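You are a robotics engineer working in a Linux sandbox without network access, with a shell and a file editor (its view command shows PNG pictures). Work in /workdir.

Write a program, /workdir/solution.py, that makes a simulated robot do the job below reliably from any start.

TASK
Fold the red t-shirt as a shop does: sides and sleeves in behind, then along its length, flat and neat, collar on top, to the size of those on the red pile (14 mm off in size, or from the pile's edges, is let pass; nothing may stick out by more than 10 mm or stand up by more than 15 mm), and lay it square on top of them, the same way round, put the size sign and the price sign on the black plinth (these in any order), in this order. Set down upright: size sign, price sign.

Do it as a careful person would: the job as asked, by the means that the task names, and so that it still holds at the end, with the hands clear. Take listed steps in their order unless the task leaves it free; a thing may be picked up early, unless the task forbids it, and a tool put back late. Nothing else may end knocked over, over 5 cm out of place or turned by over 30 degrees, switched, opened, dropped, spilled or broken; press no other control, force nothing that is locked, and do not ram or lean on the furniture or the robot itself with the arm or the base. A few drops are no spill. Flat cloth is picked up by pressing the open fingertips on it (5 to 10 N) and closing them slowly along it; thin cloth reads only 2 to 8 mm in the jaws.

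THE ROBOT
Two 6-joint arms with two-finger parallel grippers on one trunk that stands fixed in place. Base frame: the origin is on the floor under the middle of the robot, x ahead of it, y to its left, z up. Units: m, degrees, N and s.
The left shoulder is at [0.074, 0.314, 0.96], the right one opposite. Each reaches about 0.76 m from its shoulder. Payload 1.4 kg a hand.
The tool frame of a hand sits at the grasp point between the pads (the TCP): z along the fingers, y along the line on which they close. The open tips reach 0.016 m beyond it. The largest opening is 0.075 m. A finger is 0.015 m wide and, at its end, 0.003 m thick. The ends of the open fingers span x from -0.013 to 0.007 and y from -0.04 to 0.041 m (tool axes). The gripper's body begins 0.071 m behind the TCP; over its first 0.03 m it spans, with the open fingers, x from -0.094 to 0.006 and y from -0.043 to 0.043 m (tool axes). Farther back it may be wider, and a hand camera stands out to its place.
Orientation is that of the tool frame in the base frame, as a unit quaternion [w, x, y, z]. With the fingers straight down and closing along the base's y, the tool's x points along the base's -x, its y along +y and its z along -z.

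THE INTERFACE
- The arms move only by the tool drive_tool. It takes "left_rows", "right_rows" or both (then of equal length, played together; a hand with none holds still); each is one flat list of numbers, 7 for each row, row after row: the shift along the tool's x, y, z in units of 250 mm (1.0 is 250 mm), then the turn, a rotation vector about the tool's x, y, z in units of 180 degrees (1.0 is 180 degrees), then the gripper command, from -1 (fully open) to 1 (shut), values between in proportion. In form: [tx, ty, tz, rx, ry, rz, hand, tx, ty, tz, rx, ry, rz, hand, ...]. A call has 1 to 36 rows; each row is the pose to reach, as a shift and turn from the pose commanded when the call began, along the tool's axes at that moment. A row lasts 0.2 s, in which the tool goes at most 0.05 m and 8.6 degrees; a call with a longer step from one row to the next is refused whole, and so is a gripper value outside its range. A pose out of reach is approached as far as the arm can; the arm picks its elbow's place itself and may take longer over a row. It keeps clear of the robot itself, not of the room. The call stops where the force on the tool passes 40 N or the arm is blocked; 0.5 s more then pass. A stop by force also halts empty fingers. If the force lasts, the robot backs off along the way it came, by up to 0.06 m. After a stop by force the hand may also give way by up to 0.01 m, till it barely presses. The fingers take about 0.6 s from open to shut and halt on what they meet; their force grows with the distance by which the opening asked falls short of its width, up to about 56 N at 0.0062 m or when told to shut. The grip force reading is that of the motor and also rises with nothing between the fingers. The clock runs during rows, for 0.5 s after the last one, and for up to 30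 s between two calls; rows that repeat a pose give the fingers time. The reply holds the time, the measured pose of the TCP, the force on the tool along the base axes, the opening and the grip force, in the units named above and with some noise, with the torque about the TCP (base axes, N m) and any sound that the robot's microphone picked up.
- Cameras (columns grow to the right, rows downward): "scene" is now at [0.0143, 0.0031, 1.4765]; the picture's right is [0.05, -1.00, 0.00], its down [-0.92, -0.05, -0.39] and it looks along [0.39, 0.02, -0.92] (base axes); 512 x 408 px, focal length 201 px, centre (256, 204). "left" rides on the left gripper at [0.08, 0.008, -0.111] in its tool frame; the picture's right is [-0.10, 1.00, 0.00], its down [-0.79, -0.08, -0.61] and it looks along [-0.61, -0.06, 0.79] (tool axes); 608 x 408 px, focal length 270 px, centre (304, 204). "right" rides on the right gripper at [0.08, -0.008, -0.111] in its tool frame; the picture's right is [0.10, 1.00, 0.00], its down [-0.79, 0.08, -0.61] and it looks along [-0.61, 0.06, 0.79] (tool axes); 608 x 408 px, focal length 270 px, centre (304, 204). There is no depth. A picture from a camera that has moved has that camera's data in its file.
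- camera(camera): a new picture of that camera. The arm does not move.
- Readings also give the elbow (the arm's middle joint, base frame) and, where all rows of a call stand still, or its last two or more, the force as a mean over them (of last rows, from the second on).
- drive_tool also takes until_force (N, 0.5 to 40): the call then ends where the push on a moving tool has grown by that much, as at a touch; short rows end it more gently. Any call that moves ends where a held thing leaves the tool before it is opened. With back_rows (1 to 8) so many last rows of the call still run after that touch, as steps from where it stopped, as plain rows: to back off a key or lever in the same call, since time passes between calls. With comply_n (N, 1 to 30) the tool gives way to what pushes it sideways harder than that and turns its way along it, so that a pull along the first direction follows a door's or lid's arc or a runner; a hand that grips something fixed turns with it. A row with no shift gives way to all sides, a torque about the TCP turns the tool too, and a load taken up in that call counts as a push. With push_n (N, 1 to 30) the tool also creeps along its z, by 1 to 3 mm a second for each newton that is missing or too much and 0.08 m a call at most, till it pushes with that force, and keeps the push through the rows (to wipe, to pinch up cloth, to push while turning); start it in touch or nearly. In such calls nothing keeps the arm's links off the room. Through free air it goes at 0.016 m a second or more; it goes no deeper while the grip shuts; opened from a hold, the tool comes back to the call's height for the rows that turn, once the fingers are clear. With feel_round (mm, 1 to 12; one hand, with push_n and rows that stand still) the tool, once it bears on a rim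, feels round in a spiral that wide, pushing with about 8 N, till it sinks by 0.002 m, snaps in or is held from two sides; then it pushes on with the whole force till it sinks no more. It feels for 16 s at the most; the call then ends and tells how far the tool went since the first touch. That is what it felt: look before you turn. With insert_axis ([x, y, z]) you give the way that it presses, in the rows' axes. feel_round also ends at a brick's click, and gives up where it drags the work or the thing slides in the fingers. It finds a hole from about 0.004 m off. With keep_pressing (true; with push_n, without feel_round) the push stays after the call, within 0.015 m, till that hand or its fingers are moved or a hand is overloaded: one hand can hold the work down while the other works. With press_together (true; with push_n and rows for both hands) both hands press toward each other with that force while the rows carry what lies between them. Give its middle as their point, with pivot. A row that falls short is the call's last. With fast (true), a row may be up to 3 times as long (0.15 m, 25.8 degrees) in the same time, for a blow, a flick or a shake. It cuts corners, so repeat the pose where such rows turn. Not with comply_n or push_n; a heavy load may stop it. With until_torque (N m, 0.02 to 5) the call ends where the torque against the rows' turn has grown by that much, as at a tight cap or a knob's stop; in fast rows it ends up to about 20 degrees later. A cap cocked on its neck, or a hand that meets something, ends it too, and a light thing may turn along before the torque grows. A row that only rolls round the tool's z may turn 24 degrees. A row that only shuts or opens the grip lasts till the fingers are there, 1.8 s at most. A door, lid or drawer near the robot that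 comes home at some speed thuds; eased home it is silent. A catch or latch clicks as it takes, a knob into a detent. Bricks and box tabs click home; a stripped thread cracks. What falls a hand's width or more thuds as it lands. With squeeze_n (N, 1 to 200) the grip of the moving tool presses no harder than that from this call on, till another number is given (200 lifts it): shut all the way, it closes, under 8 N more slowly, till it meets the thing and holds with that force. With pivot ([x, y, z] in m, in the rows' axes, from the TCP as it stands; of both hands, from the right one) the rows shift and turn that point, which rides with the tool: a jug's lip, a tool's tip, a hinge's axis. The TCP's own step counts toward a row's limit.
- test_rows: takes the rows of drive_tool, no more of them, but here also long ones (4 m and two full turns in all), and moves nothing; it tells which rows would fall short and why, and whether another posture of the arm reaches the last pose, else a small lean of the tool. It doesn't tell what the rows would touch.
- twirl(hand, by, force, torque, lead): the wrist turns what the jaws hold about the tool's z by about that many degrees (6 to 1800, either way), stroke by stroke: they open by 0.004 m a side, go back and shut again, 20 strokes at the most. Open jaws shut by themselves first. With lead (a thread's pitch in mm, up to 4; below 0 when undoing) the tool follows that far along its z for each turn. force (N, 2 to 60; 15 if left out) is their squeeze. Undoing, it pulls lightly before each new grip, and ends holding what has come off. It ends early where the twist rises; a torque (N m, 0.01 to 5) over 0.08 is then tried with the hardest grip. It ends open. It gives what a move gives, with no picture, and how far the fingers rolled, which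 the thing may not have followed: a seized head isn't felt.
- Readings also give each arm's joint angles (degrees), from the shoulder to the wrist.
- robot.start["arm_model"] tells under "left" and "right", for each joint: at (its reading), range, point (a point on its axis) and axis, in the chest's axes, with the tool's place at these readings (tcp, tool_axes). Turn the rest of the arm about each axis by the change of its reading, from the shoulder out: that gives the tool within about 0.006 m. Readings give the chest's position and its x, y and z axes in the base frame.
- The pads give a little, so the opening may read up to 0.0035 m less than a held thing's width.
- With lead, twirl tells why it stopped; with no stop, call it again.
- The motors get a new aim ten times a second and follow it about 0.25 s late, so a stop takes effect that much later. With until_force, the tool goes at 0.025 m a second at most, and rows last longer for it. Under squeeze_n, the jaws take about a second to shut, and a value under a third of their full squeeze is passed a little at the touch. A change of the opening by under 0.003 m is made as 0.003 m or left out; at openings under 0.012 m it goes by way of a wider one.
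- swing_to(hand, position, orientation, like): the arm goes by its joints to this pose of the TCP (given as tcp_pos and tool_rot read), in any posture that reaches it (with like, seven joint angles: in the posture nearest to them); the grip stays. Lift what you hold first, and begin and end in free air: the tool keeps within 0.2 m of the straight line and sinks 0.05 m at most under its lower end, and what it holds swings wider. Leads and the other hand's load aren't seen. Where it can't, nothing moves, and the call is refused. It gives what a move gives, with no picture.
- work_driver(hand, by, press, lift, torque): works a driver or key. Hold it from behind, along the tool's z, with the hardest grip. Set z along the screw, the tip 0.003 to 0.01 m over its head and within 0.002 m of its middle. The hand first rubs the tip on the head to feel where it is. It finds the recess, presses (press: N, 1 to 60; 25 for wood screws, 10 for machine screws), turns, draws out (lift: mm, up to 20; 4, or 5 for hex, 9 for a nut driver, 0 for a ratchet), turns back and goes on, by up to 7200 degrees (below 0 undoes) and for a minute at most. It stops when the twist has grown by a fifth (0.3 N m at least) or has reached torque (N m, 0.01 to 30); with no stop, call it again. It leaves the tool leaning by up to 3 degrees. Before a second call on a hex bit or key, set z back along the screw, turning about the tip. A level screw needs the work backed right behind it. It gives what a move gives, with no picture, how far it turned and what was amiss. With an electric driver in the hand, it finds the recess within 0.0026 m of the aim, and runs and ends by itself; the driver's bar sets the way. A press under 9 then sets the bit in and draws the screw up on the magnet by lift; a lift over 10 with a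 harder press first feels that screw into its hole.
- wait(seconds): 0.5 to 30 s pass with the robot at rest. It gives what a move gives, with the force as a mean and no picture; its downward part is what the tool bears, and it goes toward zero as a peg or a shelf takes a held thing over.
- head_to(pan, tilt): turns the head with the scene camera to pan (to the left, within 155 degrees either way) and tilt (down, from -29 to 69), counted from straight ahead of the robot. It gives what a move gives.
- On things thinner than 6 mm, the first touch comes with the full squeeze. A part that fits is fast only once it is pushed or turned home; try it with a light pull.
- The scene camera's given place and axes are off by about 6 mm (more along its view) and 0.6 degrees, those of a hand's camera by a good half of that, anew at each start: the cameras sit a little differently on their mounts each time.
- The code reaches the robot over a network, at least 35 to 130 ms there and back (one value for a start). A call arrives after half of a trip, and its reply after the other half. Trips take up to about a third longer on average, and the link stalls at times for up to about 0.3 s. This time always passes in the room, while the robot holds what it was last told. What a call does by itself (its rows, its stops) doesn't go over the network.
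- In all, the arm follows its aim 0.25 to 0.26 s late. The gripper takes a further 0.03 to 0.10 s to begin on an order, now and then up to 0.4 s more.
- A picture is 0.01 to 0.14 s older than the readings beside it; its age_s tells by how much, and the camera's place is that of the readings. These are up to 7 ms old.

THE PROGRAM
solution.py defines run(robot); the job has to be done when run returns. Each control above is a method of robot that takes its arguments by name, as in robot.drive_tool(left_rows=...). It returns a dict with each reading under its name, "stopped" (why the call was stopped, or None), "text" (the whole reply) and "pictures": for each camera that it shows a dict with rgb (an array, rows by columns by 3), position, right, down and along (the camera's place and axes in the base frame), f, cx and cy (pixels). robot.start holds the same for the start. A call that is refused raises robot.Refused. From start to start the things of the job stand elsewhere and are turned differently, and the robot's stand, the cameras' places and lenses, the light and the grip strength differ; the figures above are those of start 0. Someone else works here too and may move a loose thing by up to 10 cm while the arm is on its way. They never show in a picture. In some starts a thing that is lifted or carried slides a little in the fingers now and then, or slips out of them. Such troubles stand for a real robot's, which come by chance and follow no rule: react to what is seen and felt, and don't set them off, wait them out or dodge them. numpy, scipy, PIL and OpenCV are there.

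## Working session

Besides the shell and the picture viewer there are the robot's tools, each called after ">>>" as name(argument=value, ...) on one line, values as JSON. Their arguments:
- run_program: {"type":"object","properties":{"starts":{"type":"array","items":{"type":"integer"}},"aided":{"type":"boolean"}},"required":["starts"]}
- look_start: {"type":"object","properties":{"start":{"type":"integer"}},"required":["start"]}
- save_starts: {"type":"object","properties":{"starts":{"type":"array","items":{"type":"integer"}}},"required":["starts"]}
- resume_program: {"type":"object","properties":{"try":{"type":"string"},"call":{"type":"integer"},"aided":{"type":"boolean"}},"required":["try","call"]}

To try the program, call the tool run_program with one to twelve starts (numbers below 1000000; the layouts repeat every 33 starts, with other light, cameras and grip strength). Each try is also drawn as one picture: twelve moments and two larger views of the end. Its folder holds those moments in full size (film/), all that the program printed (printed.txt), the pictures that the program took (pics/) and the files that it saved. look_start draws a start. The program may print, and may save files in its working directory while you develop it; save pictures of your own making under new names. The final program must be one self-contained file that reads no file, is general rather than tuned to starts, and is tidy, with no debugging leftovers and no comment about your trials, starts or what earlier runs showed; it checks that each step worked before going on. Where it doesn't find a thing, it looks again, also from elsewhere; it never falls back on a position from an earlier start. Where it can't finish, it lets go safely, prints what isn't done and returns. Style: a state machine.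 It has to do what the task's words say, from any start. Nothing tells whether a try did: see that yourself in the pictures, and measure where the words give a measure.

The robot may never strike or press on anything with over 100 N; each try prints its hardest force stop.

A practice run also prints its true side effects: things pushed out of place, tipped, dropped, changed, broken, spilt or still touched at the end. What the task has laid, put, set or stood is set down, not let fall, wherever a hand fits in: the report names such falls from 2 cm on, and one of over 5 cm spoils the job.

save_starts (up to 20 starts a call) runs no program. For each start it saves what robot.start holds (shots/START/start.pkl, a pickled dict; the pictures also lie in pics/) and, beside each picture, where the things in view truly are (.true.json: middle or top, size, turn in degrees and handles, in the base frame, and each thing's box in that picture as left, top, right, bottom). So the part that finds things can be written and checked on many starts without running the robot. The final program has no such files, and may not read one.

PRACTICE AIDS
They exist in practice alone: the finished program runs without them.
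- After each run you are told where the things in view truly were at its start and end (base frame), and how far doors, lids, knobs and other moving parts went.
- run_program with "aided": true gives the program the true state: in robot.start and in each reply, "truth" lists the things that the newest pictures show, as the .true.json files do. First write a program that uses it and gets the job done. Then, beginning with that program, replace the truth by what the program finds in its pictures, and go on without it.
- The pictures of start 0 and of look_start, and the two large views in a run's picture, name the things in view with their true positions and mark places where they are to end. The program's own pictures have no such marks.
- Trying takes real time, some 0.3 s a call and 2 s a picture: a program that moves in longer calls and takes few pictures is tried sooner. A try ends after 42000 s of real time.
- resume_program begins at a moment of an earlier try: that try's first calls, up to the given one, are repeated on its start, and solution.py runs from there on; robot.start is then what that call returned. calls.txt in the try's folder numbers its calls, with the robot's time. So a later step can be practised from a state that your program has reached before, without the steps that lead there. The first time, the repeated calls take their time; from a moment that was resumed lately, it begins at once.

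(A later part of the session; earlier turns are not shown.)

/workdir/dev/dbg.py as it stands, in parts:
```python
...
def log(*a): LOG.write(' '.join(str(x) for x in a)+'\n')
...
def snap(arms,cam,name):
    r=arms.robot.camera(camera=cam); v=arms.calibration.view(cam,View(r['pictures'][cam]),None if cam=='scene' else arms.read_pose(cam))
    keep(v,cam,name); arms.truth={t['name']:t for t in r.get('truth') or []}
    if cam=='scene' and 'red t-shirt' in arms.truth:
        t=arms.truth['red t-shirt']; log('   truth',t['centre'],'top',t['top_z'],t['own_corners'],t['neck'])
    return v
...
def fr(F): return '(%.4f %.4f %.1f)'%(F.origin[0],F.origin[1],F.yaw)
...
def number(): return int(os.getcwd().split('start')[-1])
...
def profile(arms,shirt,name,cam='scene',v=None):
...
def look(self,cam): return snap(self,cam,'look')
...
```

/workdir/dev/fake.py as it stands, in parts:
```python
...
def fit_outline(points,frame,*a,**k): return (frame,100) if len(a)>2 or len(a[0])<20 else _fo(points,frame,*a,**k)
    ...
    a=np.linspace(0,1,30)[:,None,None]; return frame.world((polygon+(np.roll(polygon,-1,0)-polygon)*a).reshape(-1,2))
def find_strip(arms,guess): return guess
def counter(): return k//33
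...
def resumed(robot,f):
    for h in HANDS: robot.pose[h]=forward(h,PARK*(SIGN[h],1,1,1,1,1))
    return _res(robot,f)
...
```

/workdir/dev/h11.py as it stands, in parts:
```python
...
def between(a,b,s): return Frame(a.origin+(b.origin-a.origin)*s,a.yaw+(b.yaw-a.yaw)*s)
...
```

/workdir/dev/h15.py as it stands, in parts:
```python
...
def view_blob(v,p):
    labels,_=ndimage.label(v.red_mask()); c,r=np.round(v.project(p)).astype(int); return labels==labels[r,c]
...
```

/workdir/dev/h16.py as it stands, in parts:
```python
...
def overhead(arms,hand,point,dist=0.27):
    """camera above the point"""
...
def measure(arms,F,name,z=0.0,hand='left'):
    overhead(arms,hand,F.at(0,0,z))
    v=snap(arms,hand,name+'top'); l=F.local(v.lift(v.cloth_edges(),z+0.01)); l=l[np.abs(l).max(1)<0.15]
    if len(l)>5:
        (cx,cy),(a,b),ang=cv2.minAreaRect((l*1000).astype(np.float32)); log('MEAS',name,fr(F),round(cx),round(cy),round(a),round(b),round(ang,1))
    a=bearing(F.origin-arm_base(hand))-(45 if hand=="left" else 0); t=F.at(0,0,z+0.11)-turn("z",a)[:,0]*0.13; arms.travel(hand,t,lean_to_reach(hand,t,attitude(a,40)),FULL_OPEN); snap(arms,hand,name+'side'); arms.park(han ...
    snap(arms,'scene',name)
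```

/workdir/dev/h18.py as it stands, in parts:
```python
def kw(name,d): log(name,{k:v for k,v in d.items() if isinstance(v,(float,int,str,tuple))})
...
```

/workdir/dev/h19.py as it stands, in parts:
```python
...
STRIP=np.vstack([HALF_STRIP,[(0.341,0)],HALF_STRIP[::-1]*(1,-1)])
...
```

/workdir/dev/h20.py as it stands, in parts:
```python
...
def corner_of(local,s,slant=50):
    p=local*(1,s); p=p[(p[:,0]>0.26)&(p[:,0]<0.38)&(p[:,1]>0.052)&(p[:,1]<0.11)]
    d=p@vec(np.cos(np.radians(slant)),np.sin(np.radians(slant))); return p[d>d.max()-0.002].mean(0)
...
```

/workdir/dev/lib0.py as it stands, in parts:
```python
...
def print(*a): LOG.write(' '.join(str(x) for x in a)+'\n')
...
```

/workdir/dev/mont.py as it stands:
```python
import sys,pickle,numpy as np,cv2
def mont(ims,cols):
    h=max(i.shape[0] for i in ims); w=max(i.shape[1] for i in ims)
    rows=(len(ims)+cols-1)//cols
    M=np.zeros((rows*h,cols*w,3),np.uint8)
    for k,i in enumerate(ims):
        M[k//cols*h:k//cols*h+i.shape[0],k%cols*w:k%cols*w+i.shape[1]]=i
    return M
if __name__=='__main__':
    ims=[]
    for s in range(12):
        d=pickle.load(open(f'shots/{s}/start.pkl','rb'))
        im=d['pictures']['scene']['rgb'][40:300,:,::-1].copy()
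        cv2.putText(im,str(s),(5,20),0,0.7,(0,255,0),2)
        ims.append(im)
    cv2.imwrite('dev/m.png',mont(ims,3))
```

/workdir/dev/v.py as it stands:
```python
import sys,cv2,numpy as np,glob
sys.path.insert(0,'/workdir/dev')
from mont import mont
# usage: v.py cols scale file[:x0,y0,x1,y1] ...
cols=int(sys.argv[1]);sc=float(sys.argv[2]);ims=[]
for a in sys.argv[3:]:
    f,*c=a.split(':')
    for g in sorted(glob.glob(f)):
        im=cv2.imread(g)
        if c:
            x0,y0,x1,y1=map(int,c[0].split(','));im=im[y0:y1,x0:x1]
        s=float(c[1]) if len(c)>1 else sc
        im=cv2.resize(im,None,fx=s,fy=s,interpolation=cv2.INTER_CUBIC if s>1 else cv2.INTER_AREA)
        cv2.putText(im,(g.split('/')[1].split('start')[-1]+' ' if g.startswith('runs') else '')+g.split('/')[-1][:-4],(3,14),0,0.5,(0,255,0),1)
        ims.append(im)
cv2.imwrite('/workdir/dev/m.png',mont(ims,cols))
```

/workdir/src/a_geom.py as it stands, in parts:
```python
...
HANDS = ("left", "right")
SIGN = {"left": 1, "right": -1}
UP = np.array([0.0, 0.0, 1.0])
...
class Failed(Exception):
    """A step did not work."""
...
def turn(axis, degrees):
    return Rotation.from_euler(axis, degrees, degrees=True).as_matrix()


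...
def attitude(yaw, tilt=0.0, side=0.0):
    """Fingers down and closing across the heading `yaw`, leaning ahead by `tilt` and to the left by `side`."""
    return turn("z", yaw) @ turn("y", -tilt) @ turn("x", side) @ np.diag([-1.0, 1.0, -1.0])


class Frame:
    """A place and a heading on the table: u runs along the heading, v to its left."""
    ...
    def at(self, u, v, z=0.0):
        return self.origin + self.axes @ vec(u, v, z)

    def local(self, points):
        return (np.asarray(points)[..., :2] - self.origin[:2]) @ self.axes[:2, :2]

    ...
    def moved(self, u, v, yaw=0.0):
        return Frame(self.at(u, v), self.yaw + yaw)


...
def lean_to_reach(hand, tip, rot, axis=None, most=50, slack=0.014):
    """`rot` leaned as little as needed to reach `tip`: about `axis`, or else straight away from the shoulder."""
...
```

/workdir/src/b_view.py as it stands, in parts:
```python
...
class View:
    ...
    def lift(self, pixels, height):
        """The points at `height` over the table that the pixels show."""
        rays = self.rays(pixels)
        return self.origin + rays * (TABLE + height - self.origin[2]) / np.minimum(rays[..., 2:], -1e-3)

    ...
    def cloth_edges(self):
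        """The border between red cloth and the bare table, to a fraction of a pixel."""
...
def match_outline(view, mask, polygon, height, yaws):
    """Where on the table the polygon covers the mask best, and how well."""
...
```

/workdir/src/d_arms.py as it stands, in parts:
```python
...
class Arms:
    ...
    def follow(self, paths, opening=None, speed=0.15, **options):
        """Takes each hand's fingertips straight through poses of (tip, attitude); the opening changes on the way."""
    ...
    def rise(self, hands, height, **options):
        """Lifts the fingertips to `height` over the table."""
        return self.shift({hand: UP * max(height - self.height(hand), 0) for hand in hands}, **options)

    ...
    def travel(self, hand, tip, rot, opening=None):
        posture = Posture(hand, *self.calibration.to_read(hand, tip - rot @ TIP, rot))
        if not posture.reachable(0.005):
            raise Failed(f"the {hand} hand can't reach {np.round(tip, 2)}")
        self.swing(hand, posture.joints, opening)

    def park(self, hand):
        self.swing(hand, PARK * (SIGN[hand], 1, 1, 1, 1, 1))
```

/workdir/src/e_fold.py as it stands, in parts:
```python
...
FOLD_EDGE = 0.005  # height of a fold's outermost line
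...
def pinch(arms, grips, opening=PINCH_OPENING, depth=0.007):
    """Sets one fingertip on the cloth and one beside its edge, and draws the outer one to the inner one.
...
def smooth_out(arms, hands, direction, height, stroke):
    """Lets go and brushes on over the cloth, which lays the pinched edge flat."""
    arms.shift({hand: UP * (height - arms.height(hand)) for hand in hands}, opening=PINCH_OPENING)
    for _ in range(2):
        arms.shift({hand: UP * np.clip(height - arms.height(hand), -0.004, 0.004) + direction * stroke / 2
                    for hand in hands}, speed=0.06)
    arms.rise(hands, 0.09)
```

View /workdir/dev/m.png

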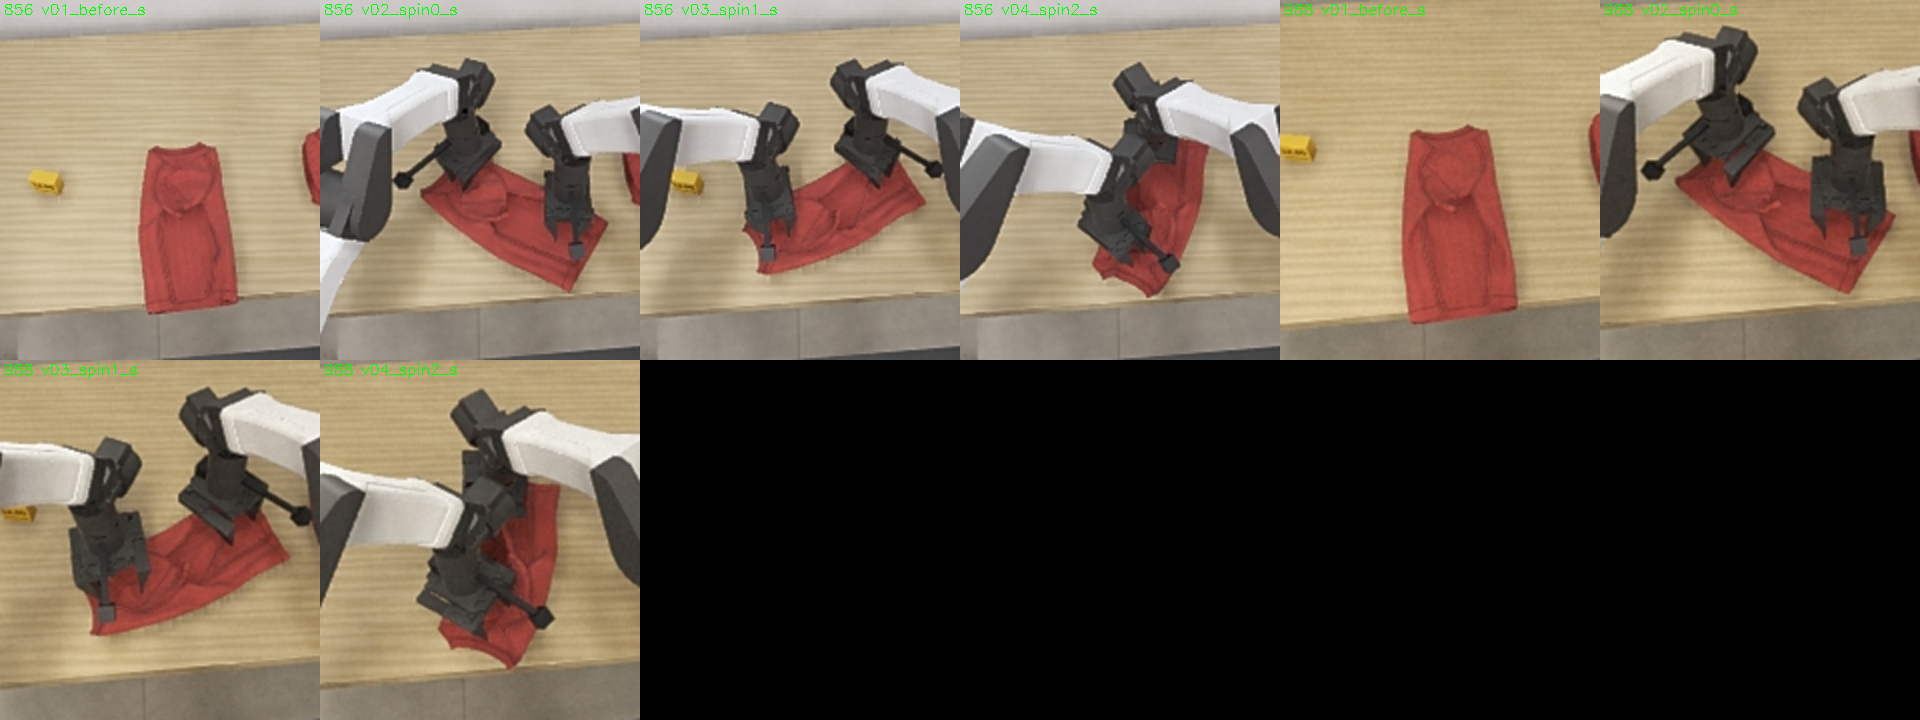

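```bash
cd /workdir && cat > dev/h21.py <<'EOF'
def press_drag(arms,holds,frames,opening=0.04,depth=0.003,speed=0.07,stretch=0.0,above=0.025):
    """holds: hand -> (u, v, heading) in the moving frames"""
    kw('DRAG',locals())
    steps=frames[:1]+[between(a,b,s) for a,b in zip(frames,frames[1:]) for s in np.linspace(0,1,int(max(np.linalg.norm(a.origin-b.origin)/0.02,abs(a.yaw-b.yaw)/6))+2)[1:]]
    paths={}
    for h,(u,v,head) in holds.items():
        paths[h]=[]
        for f,share in zip(steps,np.linspace(0,1,len(steps))):
            t=f.at(u+np.sign(u)*stretch*share,v,-depth); rot=lean_to_reach(h,t+0.01*UP,attitude(f.yaw+head),slack=0.018)
            paths[h].append((t+UP*abs(rot[2,1])*opening/2,rot))
    order=sorted(holds,key=lambda h:paths[h][0][0][0])
    for h in order:
        t,r=paths[h][0]; t=t+(above+0.045)*UP; arms.travel(h,t,lean_to_reach(h,t,r,slack=0.018),opening) if np.linalg.norm(arms.tip(h)[0]-t)>0.1 else None
    for z,sp in ((above+0.045,0.1),(above,0.08),(0,0.04)):
        arms.follow({h:[(t+z*UP,lean_to_reach(h,t+z*UP,r,slack=0.016)) for t,r in paths[h][:1]] for h in holds},speed=sp)
    ok=arms.follow({h:paths[h][1:] for h in holds},speed=speed)
    arms.rise(list(holds),above+0.045)
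    if not ok: raise Failed('drag')
def turn_strip(arms,strip,goal,stretch=0.003,over=4,opening=0.04):
    a=strip.moved(0.175,0); b=goal.moved(0.175,0); mid=between(a,b,0.5)
    press_drag(arms,{'left':(0.115,0.015,-90),'right':(-0.115,-0.015,-45)},[a,mid],opening,stretch=stretch); snap(arms,'scene','mid')
    press_drag(arms,{'left':(0.115,-0.025,-135),'right':(-0.105,0.025,-90)},[mid,b.moved(0,0,over),b],opening,stretch=stretch)
    for h in HANDS[::-1]: arms.park(h)
def shoulder_fold3(arms,strip,hem_x=0.6,head=45,top=0.075,zend=0.03,sweep=0.027,spread=0.004,m=0.176,depth=0.008,speed=0.12,opening=0.034,h1=130,inset=0.002,back=0.006,short=0.012,stroke=0.035,slant=45,tilt0=30):
    kw('SH3',locals())
    v=arms.look('scene'); local=strip.local(v.lift(v.cloth_edges(),FOLD_EDGE)); grips={}
    for h in HANDS:
        s=-SIGN[h]; e=corner_of(local,s,slant); log(h,e)
        edge=strip.at(e[0],s*e[1]); yaw=strip.yaw-s*head
        rot=attitude(yaw,tilt0); inward=-s*rot[:,1]
        grips[h]=(edge+inward*inset-turn('z',yaw)[:,0]*back,inward,rot)
    ok=pinch(arms,grips,opening,depth)
    snap(arms,'right','sh'); snap(arms,'left','sh')
    if not ok: raise Failed('shoulder pinch')
    g={h:strip.local(arms.tip(h)[0]) for h in HANDS}; log(' g',g); paths={h:[] for h in HANDS}
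    pull=max(strip.origin[0]-hem_x,0)
    if pull>0.005:
        arms.follow({h:[(strip.at(g[h][0]+pull*f,g[h][1]-SIGN[h]*spread,z),grips[h][2]) for f,z in ((0.2,0.012),(1,0.025))] for h in HANDS},speed=0.08); strip=strip.moved(pull,0)
    for sh in np.linspace(0,1,17)[1:]:
        over=(1-np.cos(np.pi*sh))/2; z=np.interp(over,(0,0.03,0.12,0.85,1),(0.02,0.6*top,top,top,zend))
        for h in HANDS:
            s=-SIGN[h]; goal=2*m-g[h][0]+short
            tip=strip.at(g[h][0]+(goal-g[h][0])*over,g[h][1]+s*spread,z)
            paths[h].append((tip,lean_to_reach(h,tip,attitude(strip.yaw-(head+(h1-head)*over)*s,tilt0+3*over),slack=0.016)))
    for a,b in ((0,10),(10,16)):
        arms.follow({h:paths[h][a:b] for h in HANDS},speed=speed); snap(arms,'left','at%d'%b)
    snap(arms,'scene','end')
    smooth_out(arms,HANDS,-strip.axes[:,0],sweep,stroke)
    for h in HANDS: arms.park(h)
    return strip.moved(0.088,0,-180)
def find_strip2(arms,guess):
    v=arms.look('scene'); m=view_blob(v,guess.at(0.18,0)); sc,f=match_outline(v,m,STRIP,FOLD_EDGE,guess.yaw+np.arange(-30,31,3))
    f,n=fit_outline(v.lift(v.cloth_edges(),FOLD_EDGE),f,STRIP); log('strip',fr(f),n,sc); profile(arms,f,'strip',v=v); return f
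EOF
cat > dev/e21.py <<'EOF'
def run(robot):
    n=number(); k=counter()
    try:
        arms=resumed(robot,'032_start%d'%n)
        strip={856:Frame((0.2703,0.0169),1.8),889:Frame((0.2724,0.0185),1.2),988:Frame((0.2719,0.0116),3.3)}[n]
        strip=find_strip2(arms,strip)
        goal=Frame((0.29+0.354,0.0),180)
        turn_strip(arms,strip,goal,opening=[0.04,0.06][k%2])
        strip=find_strip2(arms,goal)
        overhead(arms,'left',strip.at(0.18,0),0.33); snap(arms,'left','top'); arms.park('left')
        pk=shoulder_fold3(arms,strip); measure(arms,pk,'final')
    except Exception as e:
        import traceback; log(traceback.format_exc())
EOF
sed -i 's/^def find_strip(arms,guess): return guess/def find_strip(arms,guess): return guess\nfind_strip2=find_strip\ndef corner_of(l,s,slant): return vec(0.335,0.066)/' dev/fake.py
dev/b.sh dev/h11.py dev/h12.py dev/h15.py dev/h16.py dev/h18.py dev/h19.py dev/h20.py dev/h21.py dev/e21.py; python3 dev/fake.py 856 70 | cut -c1-110; echo 0 > dev/counter
```

```text
built
  #3 t=11.1 l n=27 tip=[559.7  41.   74.2] d=[-0.  0.  0.] z=[ 0.28 -0.15 -0.95] F=[0, 0, 0] w=60.0 gf=0 wall=
  #4 t=11.8 l n=1 tip=[559.7  41.   74.2] d=[-0.  0.  0.] z=[ 0.27 -0.14 -0.95] F=[0, 0, 0] w=60.0 gf=0 wall=0
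  #4 t=11.8 r n=1 tip=[330.7   3.8  67. ] d=[-0. -0.  0.] z=[-0. -0. -1.] F=[0, 0, 0] w=60.0 gf=0 wall=0   
  #5 t=12.9 l n=3 tip=[559.7  41.   29.2] d=[-0.  0.  0.] z=[ 0.24 -0.13 -0.96] F=[0, 0, 0] w=60.0 gf=0 wall=0
  #5 t=12.9 r n=3 tip=[330.7   3.8  22. ] d=[-0. -0.  0.] z=[-0. -0. -1.] F=[0, 0, 0] w=60.0 gf=0 wall=0   
  #6 t=14.2 l n=4 tip=[559.7  41.    4.2] d=[-0.  0.  0.] z=[ 0.24 -0.13 -0.96] F=[0, 0, 0] w=60.0 gf=0 wall=0
  #6 t=14.2 r n=4 tip=[330.7   3.8  -3. ] d=[-0. -0.  0.] z=[-0. -0. -1.] F=[0, 0, 0] w=60.0 gf=0 wall=0   
  #7 t=17.7 l n=15 tip=[440.3 128.9  -3. ] d=[-0.  0.  0.] z=[-0.  0. -1.] F=[0, 0, 0] w=60.0 gf=0 wall=0   
  #7 t=17.7 r n=15 tip=[ 474.  -106.6   -3. ] d=[-0. -0.  0.] z=[-0. -0. -1.] F=[0, 0, 0] w=60.0 gf=0 wall=0  
  #8 t=18.8 l n=3 tip=[440.3 128.9  70. ] d=[-0.  0.  0.] z=[-0.  0. -1.] F=[0, 0, 0] w=60.0 gf=0 wall=0   
  #8 t=18.8 r n=3 tip=[ 474.  -106.6   70. ] d=[-0. -0.  0.] z=[-0. -0. -1.] F=[0, 0, 0] w=60.0 gf=0 wall=0   
  pic v01_mid_s
DRAG {'opening': 0.06, 'depth': 0.003, 'speed': 0.07, 'stretch': 0.003, 'above': 0.025}
  #10 t=20.5 l n=6 tip=[480.3 126.6  67. ] d=[-0.  0.  0.] z=[-0.  0. -1.] F=[0, 0, 0] w=60.0 gf=0 wall=0   
  #10 t=20.5 r n=6 tip=[433.8 -94.2  67. ] d=[-0. -0.  0.] z=[-0. -0. -1.] F=[0, 0, 0] w=60.0 gf=0 wall=0   
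  #11 t=21.6 l n=3 tip=[480.3 126.6  22. ] d=[-0.  0.  0.] z=[-0.  0. -1.] F=[0, 0, 0] w=60.0 gf=0 wall=0   
  #11 t=21.6 r n=3 tip=[433.8 -94.2  22. ] d=[-0. -0.  0.] z=[-0. -0. -1.] F=[0, 0, 0] w=60.0 gf=0 wall=0   
  #12 t=22.9 l n=4 tip=[480.3 126.6  -3. ] d=[-0.  0.  0.] z=[-0.  0. -1.] F=[0, 0, 0] w=60.0 gf=0 wall=0   
  #12 t=22.9 r n=4 tip=[433.8 -94.2  -3. ] d=[-0. -0.  0.] z=[-0. -0. -1.] F=[0, 0, 0] w=60.0 gf=0 wall=0   
  #13 t=26.8 l n=17 tip=[351.  25.  -3.] d=[-0.  0.  0.] z=[-0.  0. -1.] F=[0, 0, 0] w=60.0 gf=0 wall=0   
  #13 t=26.8 r n=17 tip=[577.  -25.    6.5] d=[ 0. -0.  0.] z=[ 0.32  0.17 -0.93] F=[0, 0, 0] w=60.0 gf=0 wall
  #14 t=27.9 l n=3 tip=[351.  25.  70.] d=[-0.  0.  0.] z=[-0.  0. -1.] F=[0, 0, 0] w=60.0 gf=0 wall=0   
  #14 t=27.9 r n=3 tip=[577. -25.  70.] d=[ 0. -0.  0.] z=[ 0.33  0.18 -0.93] F=[0, 0, 0] w=60.0 gf=0 wall=0  
  #15 t=34.0 r n=28 tip=[ 193.6 -579.9  232.6] d=[ 0. -0.  0.] z=[ 0.05 -0.05 -1.  ] F=[0, 0, 0] w=60.0 gf=0 w
  #16 t=38.5 l n=20 tip=[193.1 590.2 233.4] d=[-0.  0.  0.] z=[ 0.04  0.11 -0.99] F=[0, 0, 0] w=60.0 gf=0 wall
  #17 t=44.0 l n=25 tip=[442.   82.1 161.4] d=[-0.  0.  0.] z=[ 0.02 -0.08 -1.  ] F=[0, 0, 0] w=75.0 gf=0 wall
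  pic v02_top_l
  #19 t=49.5 l n=25 tip=[193.1 590.2 233.4] d=[-0.  0.  0.] z=[ 0.04  0.11 -0.99] F=[0, 0, 0] w=75.0 gf=0 wall
SH3 {'hem_x': 0.6, 'head': 45, 'top': 0.075, 'zend': 0.03, 'sweep': 0.027, 'spread': 0.004, 'm': 0.176, 'depth
  pic v03_look_s
left [0.335 0.066]
right [0.335 0.066]
  #21 t=57.2 l n=36 tip=[323.8  59.6  50. ] d=[-0.  0.  0.] z=[-0.35 -0.35 -0.87] F=[0, 0, 0] w=34.0 gf=0 wall
  #23 t=65.6 r n=37 tip=[323.8 -59.6  50. ] d=[-0. -0.  0.] z=[-0.35  0.35 -0.87] F=[0, 0, 0] w=34.0 gf=0 wall
  #24 t=66.7 l n=3 tip=[323.8  59.6   8. ] d=[-0.  0.  0.] z=[-0.35 -0.35 -0.87] F=[0, 0, 0] w=34.0 gf=0 wall=
  #24 t=66.7 r n=3 tip=[323.8 -59.6   8. ] d=[-0. -0.  0.] z=[-0.35  0.35 -0.87] F=[0, 0, 0] w=34.0 gf=0 wall=
  #25 t=67.8 l n=3 tip=[323.8  59.6  -8. ] d=[-0.  0.  0.] z=[-0.35 -0.35 -0.87] F=[0, 0, 0] w=34.0 gf=0 wall=
  #25 t=67.8 r n=3 tip=[323.8 -59.6  -8. ] d=[-0. -0.  0.] z=[-0.35  0.35 -0.87] F=[0, 0, 0] w=34.0 gf=0 wall=
  #26 t=69.5 l n=6 tip=[335.6  47.4  -8.1] d=[-0.  0.  0.] z=[-0.35 -0.35 -0.87] F=[0, 0, 0] w=3.0 gf=0 wall=1
  #26 t=69.5 r n=6 tip=[335.9 -47.9  -8.1] d=[-0. -0.  0.] z=[-0.35  0.35 -0.87] F=[0, 0, 0] w=3.0 gf=0 wall=1
  pic v04_sh_r
  pic v05_sh_l
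 g {'left': array([ 0.3084, -0.0474]), 'right': array([0.3081, 0.0479])}
  #29 t=71.0 l n=5 tip=[291.6  51.4  25. ] d=[-0.  0.  0.] z=[-0.35 -0.35 -0.87] F=[0, 0, 0] w=3.0 gf=0 wall=1
  #29 t=71.0 r n=5 tip=[291.9 -51.9  25. ] d=[-0. -0.  0.] z=[-0.35  0.35 -0.87] F=[0, 0, 0] w=3.0 gf=0 wall=1
  #30 t=74.3 l n=14 tip=[466.4  51.4  75. ] d=[-0.  0.  0.] z=[ 0.13 -0.52 -0.85] F=[0, 0, 0] w=3.0 gf=0 wall=
  #30 t=74.3 r n=14 tip=[466.2 -51.9  75. ] d=[-0. -0.  0.] z=[ 0.13  0.52 -0.85] F=[0, 0, 0] w=3.0 gf=0 wall=
  pic v06_at10_l
  #32 t=76.2 l n=7 tip=[544.4  51.4  30. ] d=[-0.  0.  0.] z=[ 0.35 -0.42 -0.84] F=[0, 0, 0] w=3.0 gf=0 wall=1
  #32 t=76.2 r n=7 tip=[544.1 -51.9  30. ] d=[-0. -0.  0.] z=[ 0.35  0.42 -0.84] F=[0, 0, 0] w=3.0 gf=0 wall=1
  pic v07_at16_l
  pic v08_end_s
  #35 t=76.9 l n=1 tip=[544.4  51.4  27. ] d=[-0.  0.  0.] z=[ 0.35 -0.42 -0.84] F=[0, 0, 0] w=30.0 gf=0 wall=
  #35 t=76.9 r n=1 tip=[544.1 -51.9  27. ] d=[-0. -0.  0.] z=[ 0.35  0.42 -0.84] F=[0, 0, 0] w=30.0 gf=0 wall=
  #36 t=77.8 l n=2 tip=[561.9  51.4  27. ] d=[-0.  0.  0.] z=[ 0.35 -0.42 -0.84] F=[0, 0, 0] w=30.0 gf=0 wall=
  #36 t=77.8 r n=2 tip=[561.6 -51.9  27. ] d=[-0. -0.  0.] z=[ 0.35  0.42 -0.84] F=[0, 0, 0] w=30.0 gf=0 wall=
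  #37 t=78.7 l n=2 tip=[579.4  51.4  27. ] d=[-0.  0.  0.] z=[ 0.35 -0.42 -0.84] F=[0, 0, 0] w=30.0 gf=0 wall=
  #37 t=78.7 r n=2 tip=[579.1 -51.9  27. ] d=[-0. -0.  0.] z=[ 0.35  0.42 -0.84] F=[0, 0, 0] w=30.0 gf=0 wall=
  #38 t=79.8 l n=3 tip=[579.4  51.4  90. ] d=[-0.  0.  0.] z=[ 0.35 -0.42 -0.84] F=[0, 0, 0] w=30.0 gf=0 wall=
  #38 t=79.8 r n=3 tip=[579.1 -51.9  90. ] d=[-0. -0.  0.] z=[ 0.35  0.42 -0.84] F=[0, 0, 0] w=30.0 gf=0 wall=
  #39 t=84.9 l n=23 tip=[193.1 590.2 233.4] d=[-0.  0.  0.] z=[ 0.04  0.11 -0.99] F=[0, 0, 0] w=30.0 gf=0 wall
  #40 t=90.0 r n=23 tip=[ 193.6 -579.9  232.6] d=[ 0. -0.  0.] z=[ 0.05 -0.05 -1.  ] F=[0, 0, 0] w=30.0 gf=0 w
  #41 t=94.9 l n=22 tip=[480.5  54.5 105.2] d=[-0.  0.  0.] z=[ 0.09 -0.15 -0.98] F=[0, 0, 0] w=75.0 gf=0 wall
  pic v09_finaltop_l
MEAS final (0.5120 0.0000 0.0) -66 124 22 169 86.9
  #43 t=96.8 l n=7 tip=[486.2 127.4 110. ] d=[-0.  0.  0.] z=[ 0.13 -0.63 -0.77] F=[0, 0, 0] w=75.0 gf=0 wall=
  pic v10_finalside_l
  #45 t=102.5 l n=26 tip=[193.1 590.2 233.4] d=[-0.  0.  0.] z=[ 0.04  0.11 -0.99] F=[0, 0, 0] w=75.0 gf=0 wal
  pic v11_final_s
```

>>> resume_program(try="032_start856", call=96, aided=true)

```text
start 856: the program ran to its end; ended at 240 s after 25 calls; force stops 0; side effects: none; picture: runs/040_start856/film.png
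truly, at the start (base frame, m): red t-shirt middle [0.51, 0.028, 0.742], its own corners (two of the hem, then the upper outer ends) [[0.32, -0.097, 0.742], [0.335, 0.172, 0.745], [0.609, 0.232, 0.743], [0.586, -0.186, 0.743]], the middle of its top edge [0.67, 0.019, 0.742], 100% lying open; size sign middle [0.4, 0.465, 0.761], turned -28.0 degrees; black plinth top [0.365, -0.34, 0.755], turned -90.0 degrees; price sign middle [0.527, 0.283, 0.761], turned 75.0 degrees; folded red t-shirt middle [0.522, -0.304, 0.77], turned -96.0 degrees; folded red t-shirt middle [0.518, -0.306, 0.75], turned -99.0 degrees
truly, at the end (base frame, m): red t-shirt middle [0.46, -0.003, 0.746], its own corners (two of the hem, then the upper outer ends) [[0.628, 0.003, 0.749], [0.621, -0.059, 0.754], [0.415, 0.044, 0.752], [0.376, -0.031, 0.755]], the middle of its top edge [0.3, 0.017, 0.742], 57% lying open; size sign middle [0.4, 0.465, 0.761], turned -28.0 degrees; black plinth top [0.365, -0.34, 0.755], turned -90.0 degrees; price sign middle [0.527, 0.283, 0.761], turned 75.0 degrees
```

>>> resume_program(try="032_start988", call=112, aided=true)

```text
start 988: the program ran to its end; ended at 301 s after 36 calls; force stops 0; side effects: kids tee is still touched; picture: runs/041_start988/film.png
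truly, at the start (base frame, m): red t-shirt middle [0.51, 0.028, 0.742], its own corners (two of the hem, then the upper outer ends) [[0.32, -0.097, 0.742], [0.335, 0.172, 0.745], [0.609, 0.232, 0.743], [0.586, -0.186, 0.743]], the middle of its top edge [0.67, 0.019, 0.742], 100% lying open; size sign middle [0.4, 0.465, 0.761], turned -28.0 degrees; black plinth top [0.365, -0.34, 0.755], turned -90.0 degrees; price sign middle [0.527, 0.283, 0.761], turned 75.0 degrees; folded red t-shirt middle [0.522, -0.304, 0.77], turned -96.0 degrees; folded red t-shirt middle [0.518, -0.306, 0.75], turned -99.0 degrees
truly, at the end (base frame, m): red t-shirt middle [0.454, -0.001, 0.746], its own corners (two of the hem, then the upper outer ends) [[0.624, 0.021, 0.75], [0.618, -0.041, 0.753], [0.406, 0.053, 0.751], [0.367, -0.035, 0.756]], the middle of its top edge [0.296, 0.007, 0.742], 54% lying open; size sign middle [0.4, 0.465, 0.761], turned -28.0 degrees; black plinth top [0.365, -0.34, 0.755], turned -90.0 degrees; folded red t-shirt middle [0.518, -0.306, 0.75], turned -99.0 degrees; folded red t-shirt middle [0.522, -0.304, 0.77], turned -96.0 degrees
```

```bash
cd /workdir && grep -hE "NOTOK|PROF|MEAS|^strip|Fail|^left|^right|^ g" runs/040_start856/log.txt runs/041_start988/log.txt | cut -c1-330;  python3 dev/v.py 5 2 'runs/04[01]_start*/v0[13]*_s.png:150,110,310,290' 'runs/04[01]_start*/v04*_l.png:150,0,470,360:1' 'runs/04[01]_start*/v*final*_l.png:150,0,470,360:1'  'runs/04[01]_start*/v*at*_l.png:100,0,500,300:0.8' 
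```

```text
strip (0.2704 0.0196 0.6) 178 0.9270845
  PROF strip          L   76   78   84   85   81   75   69 | R   80   82   82   82   79   79   76 | W  156  160  166  167  160  153  145
  #18 t=217.5 l n=3 tip=[353.3  30.5   7. ] d=[  2.   5. -57.] z=[ 0.  0. -1.] F=[0.7, 0.3, -1.5] w=40.0 gf=0.0 wall=126  ['left hand out of reach, approached as far as the arm can: row 1 (row 1: the arm would meet the other arm; short by 0.013 m and 0.0 degrees)'] NOTOK
  #18 t=217.5 r n=3 tip=[574.3 -32.2  25. ] d=[ -2.  -7. -41.] z=[ 0.31  0.16 -0.94] F=[-2.3, -2.1, -0.2] w=40.0 gf=0.0 wall=126  ['left hand out of reach, approached as far as the arm can: row 1 (row 1: the arm would meet the other arm; short by 0.013 m and 0.0 degrees)'] NOTOK
strip (0.6466 -0.0341 170.4) 164 0.935935
  PROF strip          L   76   78   84   83   80   75   69 | R   83   84   84   83   78   78   75 | W  159  162  168  166  159  152  145
left [0.3364 0.0676]
right [0.3414 0.0592]
    raise Failed(f"the {hand} hand can't reach {np.round(tip, 2)}")
<run_path>.Failed: the left hand can't reach [0.34 0.08 0.79]
strip (0.2713 0.0190 0.4) 173 0.9317337
  PROF strip          L   74   78   83   80   78   73   68 | R   85   87   84   80   75   75   73 | W  159  165  166  160  153  149  141
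  #18 t=253.3 l n=3 tip=[353.4  21.3   6.4] d=[  2.  -4. -57.] z=[ 0.   -0.01 -1.  ] F=[1.0, 0.4, 1.0] w=59.9 gf=0.2 wall=125  ['left hand out of reach, approached as far as the arm can: row 1 (row 1: the arm would meet the other arm; short by 0.014 m and 0.0 degrees)'] NOTOK
  #18 t=253.3 r n=3 tip=[575.7 -26.   24.1] d=[ -1.  -1. -42.] z=[ 0.31  0.16 -0.94] F=[0.7, -0.2, -1.0] w=59.9 gf=0.1 wall=125  ['left hand out of reach, approached as far as the arm can: row 1 (row 1: the arm would meet the other arm; short by 0.014 m and 0.0 degrees)'] NOTOK
strip (0.6464 -0.0176 175.0) 214 0.9260213
  PROF strip          L   75   79   82   81   78   72   67 | R   84   85   82   78   76   76   76 | W  158  164  165  160  154  148  143
left [0.3335 0.0694]
right [0.3457 0.0565]
  #33 t=299.2 l n=3 tip=[320.1  83.9   3.3] d=[-14.  10.  12.] z=[-0.42 -0.29 -0.86] F=[0.0, 6.6, 27.3] w=32.8 gf=0.1 wall=233   NOTOK
  #33 t=299.2 r n=3 tip=[316.2 -39.2   3.4] d=[ 4. -0. 11.] z=[-0.32  0.39 -0.86] F=[-0.5, -7.6, 27.1] w=33.6 gf=0.0 wall=233   NOTOK
    if not ok: raise Failed('shoulder pinch')
<run_path>.Failed: shoulder pinch
```

View /workdir/dev/m.png

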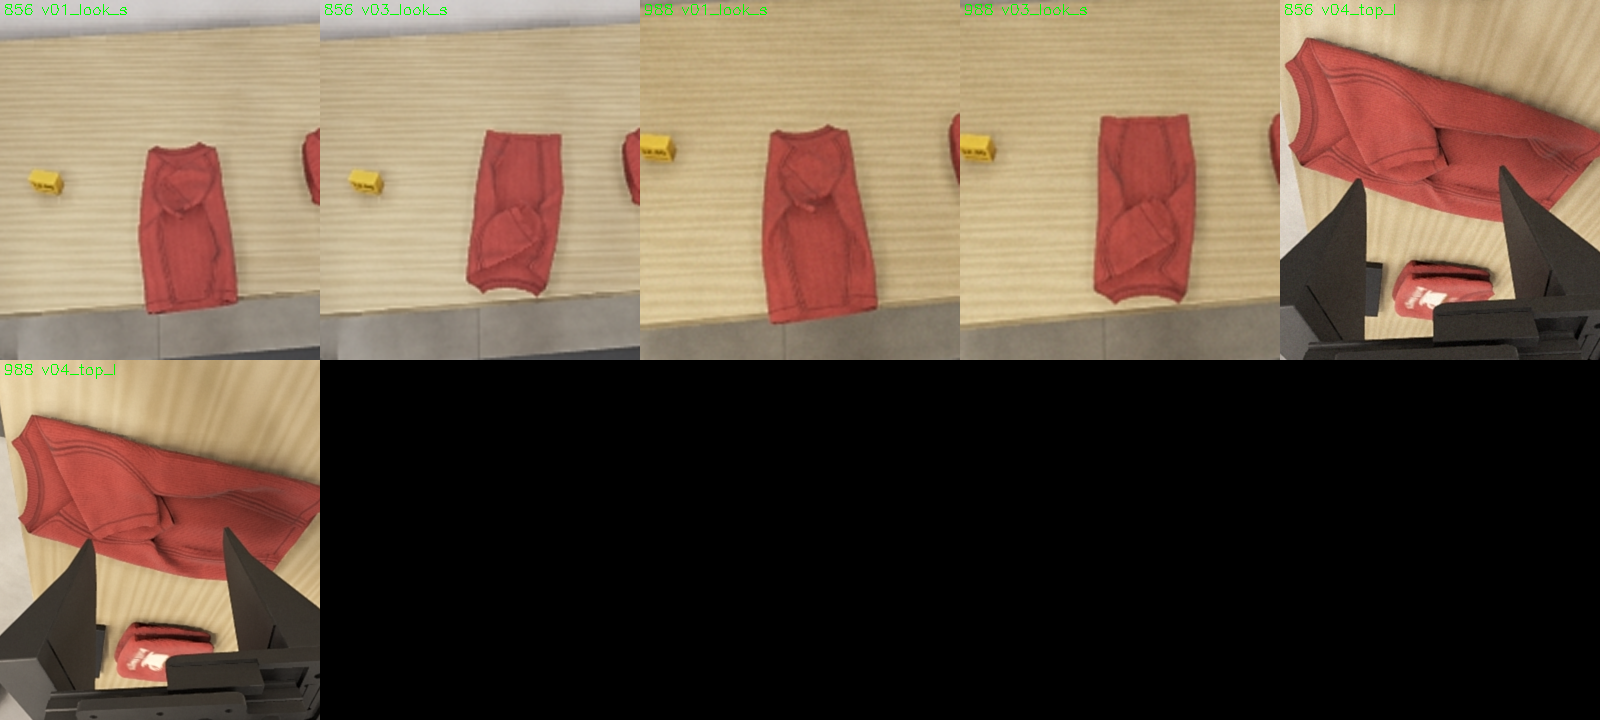

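```bash
cd /workdir && cat > /tmp/a.py <<'EOF'
import re,glob,numpy as np
rows=[]
for f in glob.glob('runs/03[1-9]_*/log.txt')+glob.glob('runs/04*/log.txt'):
    prev={}
    for l in open(f):
        m=re.match(r'\s+#(\d+) t=\S+ (\w) n=(\d+) tip=\[(.*?)\] d=\[(.*?)\] z=\[(.*?)\] F=\[(.*?)\] w=(\S+)',l)
        if not m: continue
        h=m[2]; tip=np.array(m[4].split(),float); d=np.array(m[5].split(),float); z=np.array(m[6].split(),float); F=np.array(m[7].split(','),float)
        if h in prev and prev[h][2]>6 and prev[h][2]<14 and tip[2]-d[2]<-4 and int(m[3])<=4:
            r=np.hypot(tip[0]-60,tip[1]-(300 if h=='l' else -300)); rows.append((r,np.degrees(np.arccos(-z[2])),tip[2],d[2],F[2],np.hypot(d[0],d[1])))
        prev[h]=tip
rows=np.array(rows)
for a,b in ((0,330),(330,400),(400,480),(480,540),(540,580),(580,700)):
    m=(rows[:,0]>a)&(rows[:,0]<=b)
    if m.sum(): print(a,b,m.sum(),'tilt,z,dz,F,slip',rows[m,1:].mean(0).round(1),rows[m,1:].std(0).round(1))
EOF
python3 /tmp/a.py; grep -B4 -A3 "#33" runs/041_start988/log.txt | cut -c1-140
```

```text
330 400 37 tilt,z,dz,F,slip [11.2  0.6  7.6 17.9  4.1] [15.2  1.2  1.3  3.7  4.3]
400 480 6 tilt,z,dz,F,slip [32.7  3.4 10.  19.3 12.9] [0.4 0.5 0.6 1.  1.6]
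480 540 31 tilt,z,dz,F,slip [8.9 0.1 7.1 9.8 1.3] [3.8 1.7 1.8 2.1 3.4]
540 580 4 tilt,z,dz,F,slip [31.8  2.8 10.5 10.6  6.4] [0.  0.5 0.5 0.8 0.8]
580 700 13 tilt,z,dz,F,slip [36.2  1.   8.8  7.7  5.8] [3.8 0.7 0.7 1.7 0.9]
  #27 t=285.3 l n=37 tip=[330.7  74.5  50.5] d=[-4.  2.  1.] z=[-0.38 -0.32 -0.87] F=[3.3, -0.7, -0.9] w=33.6 gf=0.2 wall=191   
  #28 t=293.4 r n=36 tip=[318.2 -39.8  53.2] d=[ 5. -1.  3.] z=[-0.3   0.39 -0.87] F=[0.7, -6.2, 2.2] w=33.9 gf=0.1 wall=196   
  #29 t=294.6 l n=3 tip=[321.8  84.3   7.9] d=[-12.  11.   1.] z=[-0.41 -0.28 -0.87] F=[-5.3, 5.1, 1.7] w=33.3 gf=0.1 wall=199   
  #29 t=294.6 r n=3 tip=[316.9 -39.5  11.1] d=[ 4. -0.  3.] z=[-0.31  0.38 -0.87] F=[2.8, -2.7, 3.7] w=33.9 gf=0.1 wall=199   
  #33 t=299.2 l n=3 tip=[320.1  83.9   3.3] d=[-14.  10.  12.] z=[-0.42 -0.29 -0.86] F=[0.0, 6.6, 27.3] w=32.8 gf=0.1 wall=233   NOTOK
  #33 t=299.2 r n=3 tip=[316.2 -39.2   3.4] d=[ 4. -0. 11.] z=[-0.32  0.39 -0.86] F=[-0.5, -7.6, 27.1] w=33.6 gf=0.0 wall=233   NOTOK
  #34 t=301.0 l n=6 tip=[328.2  71.5   3.2] d=[-2.  1.  0.] z=[-0.44 -0.3  -0.85] F=[-1.4, 17.9, 23.1] w=0.6 gf=11.3 wall=248   
  #34 t=301.0 r n=6 tip=[325.7 -28.6   3.4] d=[-4. -0.  0.] z=[-0.34  0.4  -0.85] F=[0.4, -15.1, 23.6] w=3.4 gf=40.0 wall=248   
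  pic v06_sh_r
```

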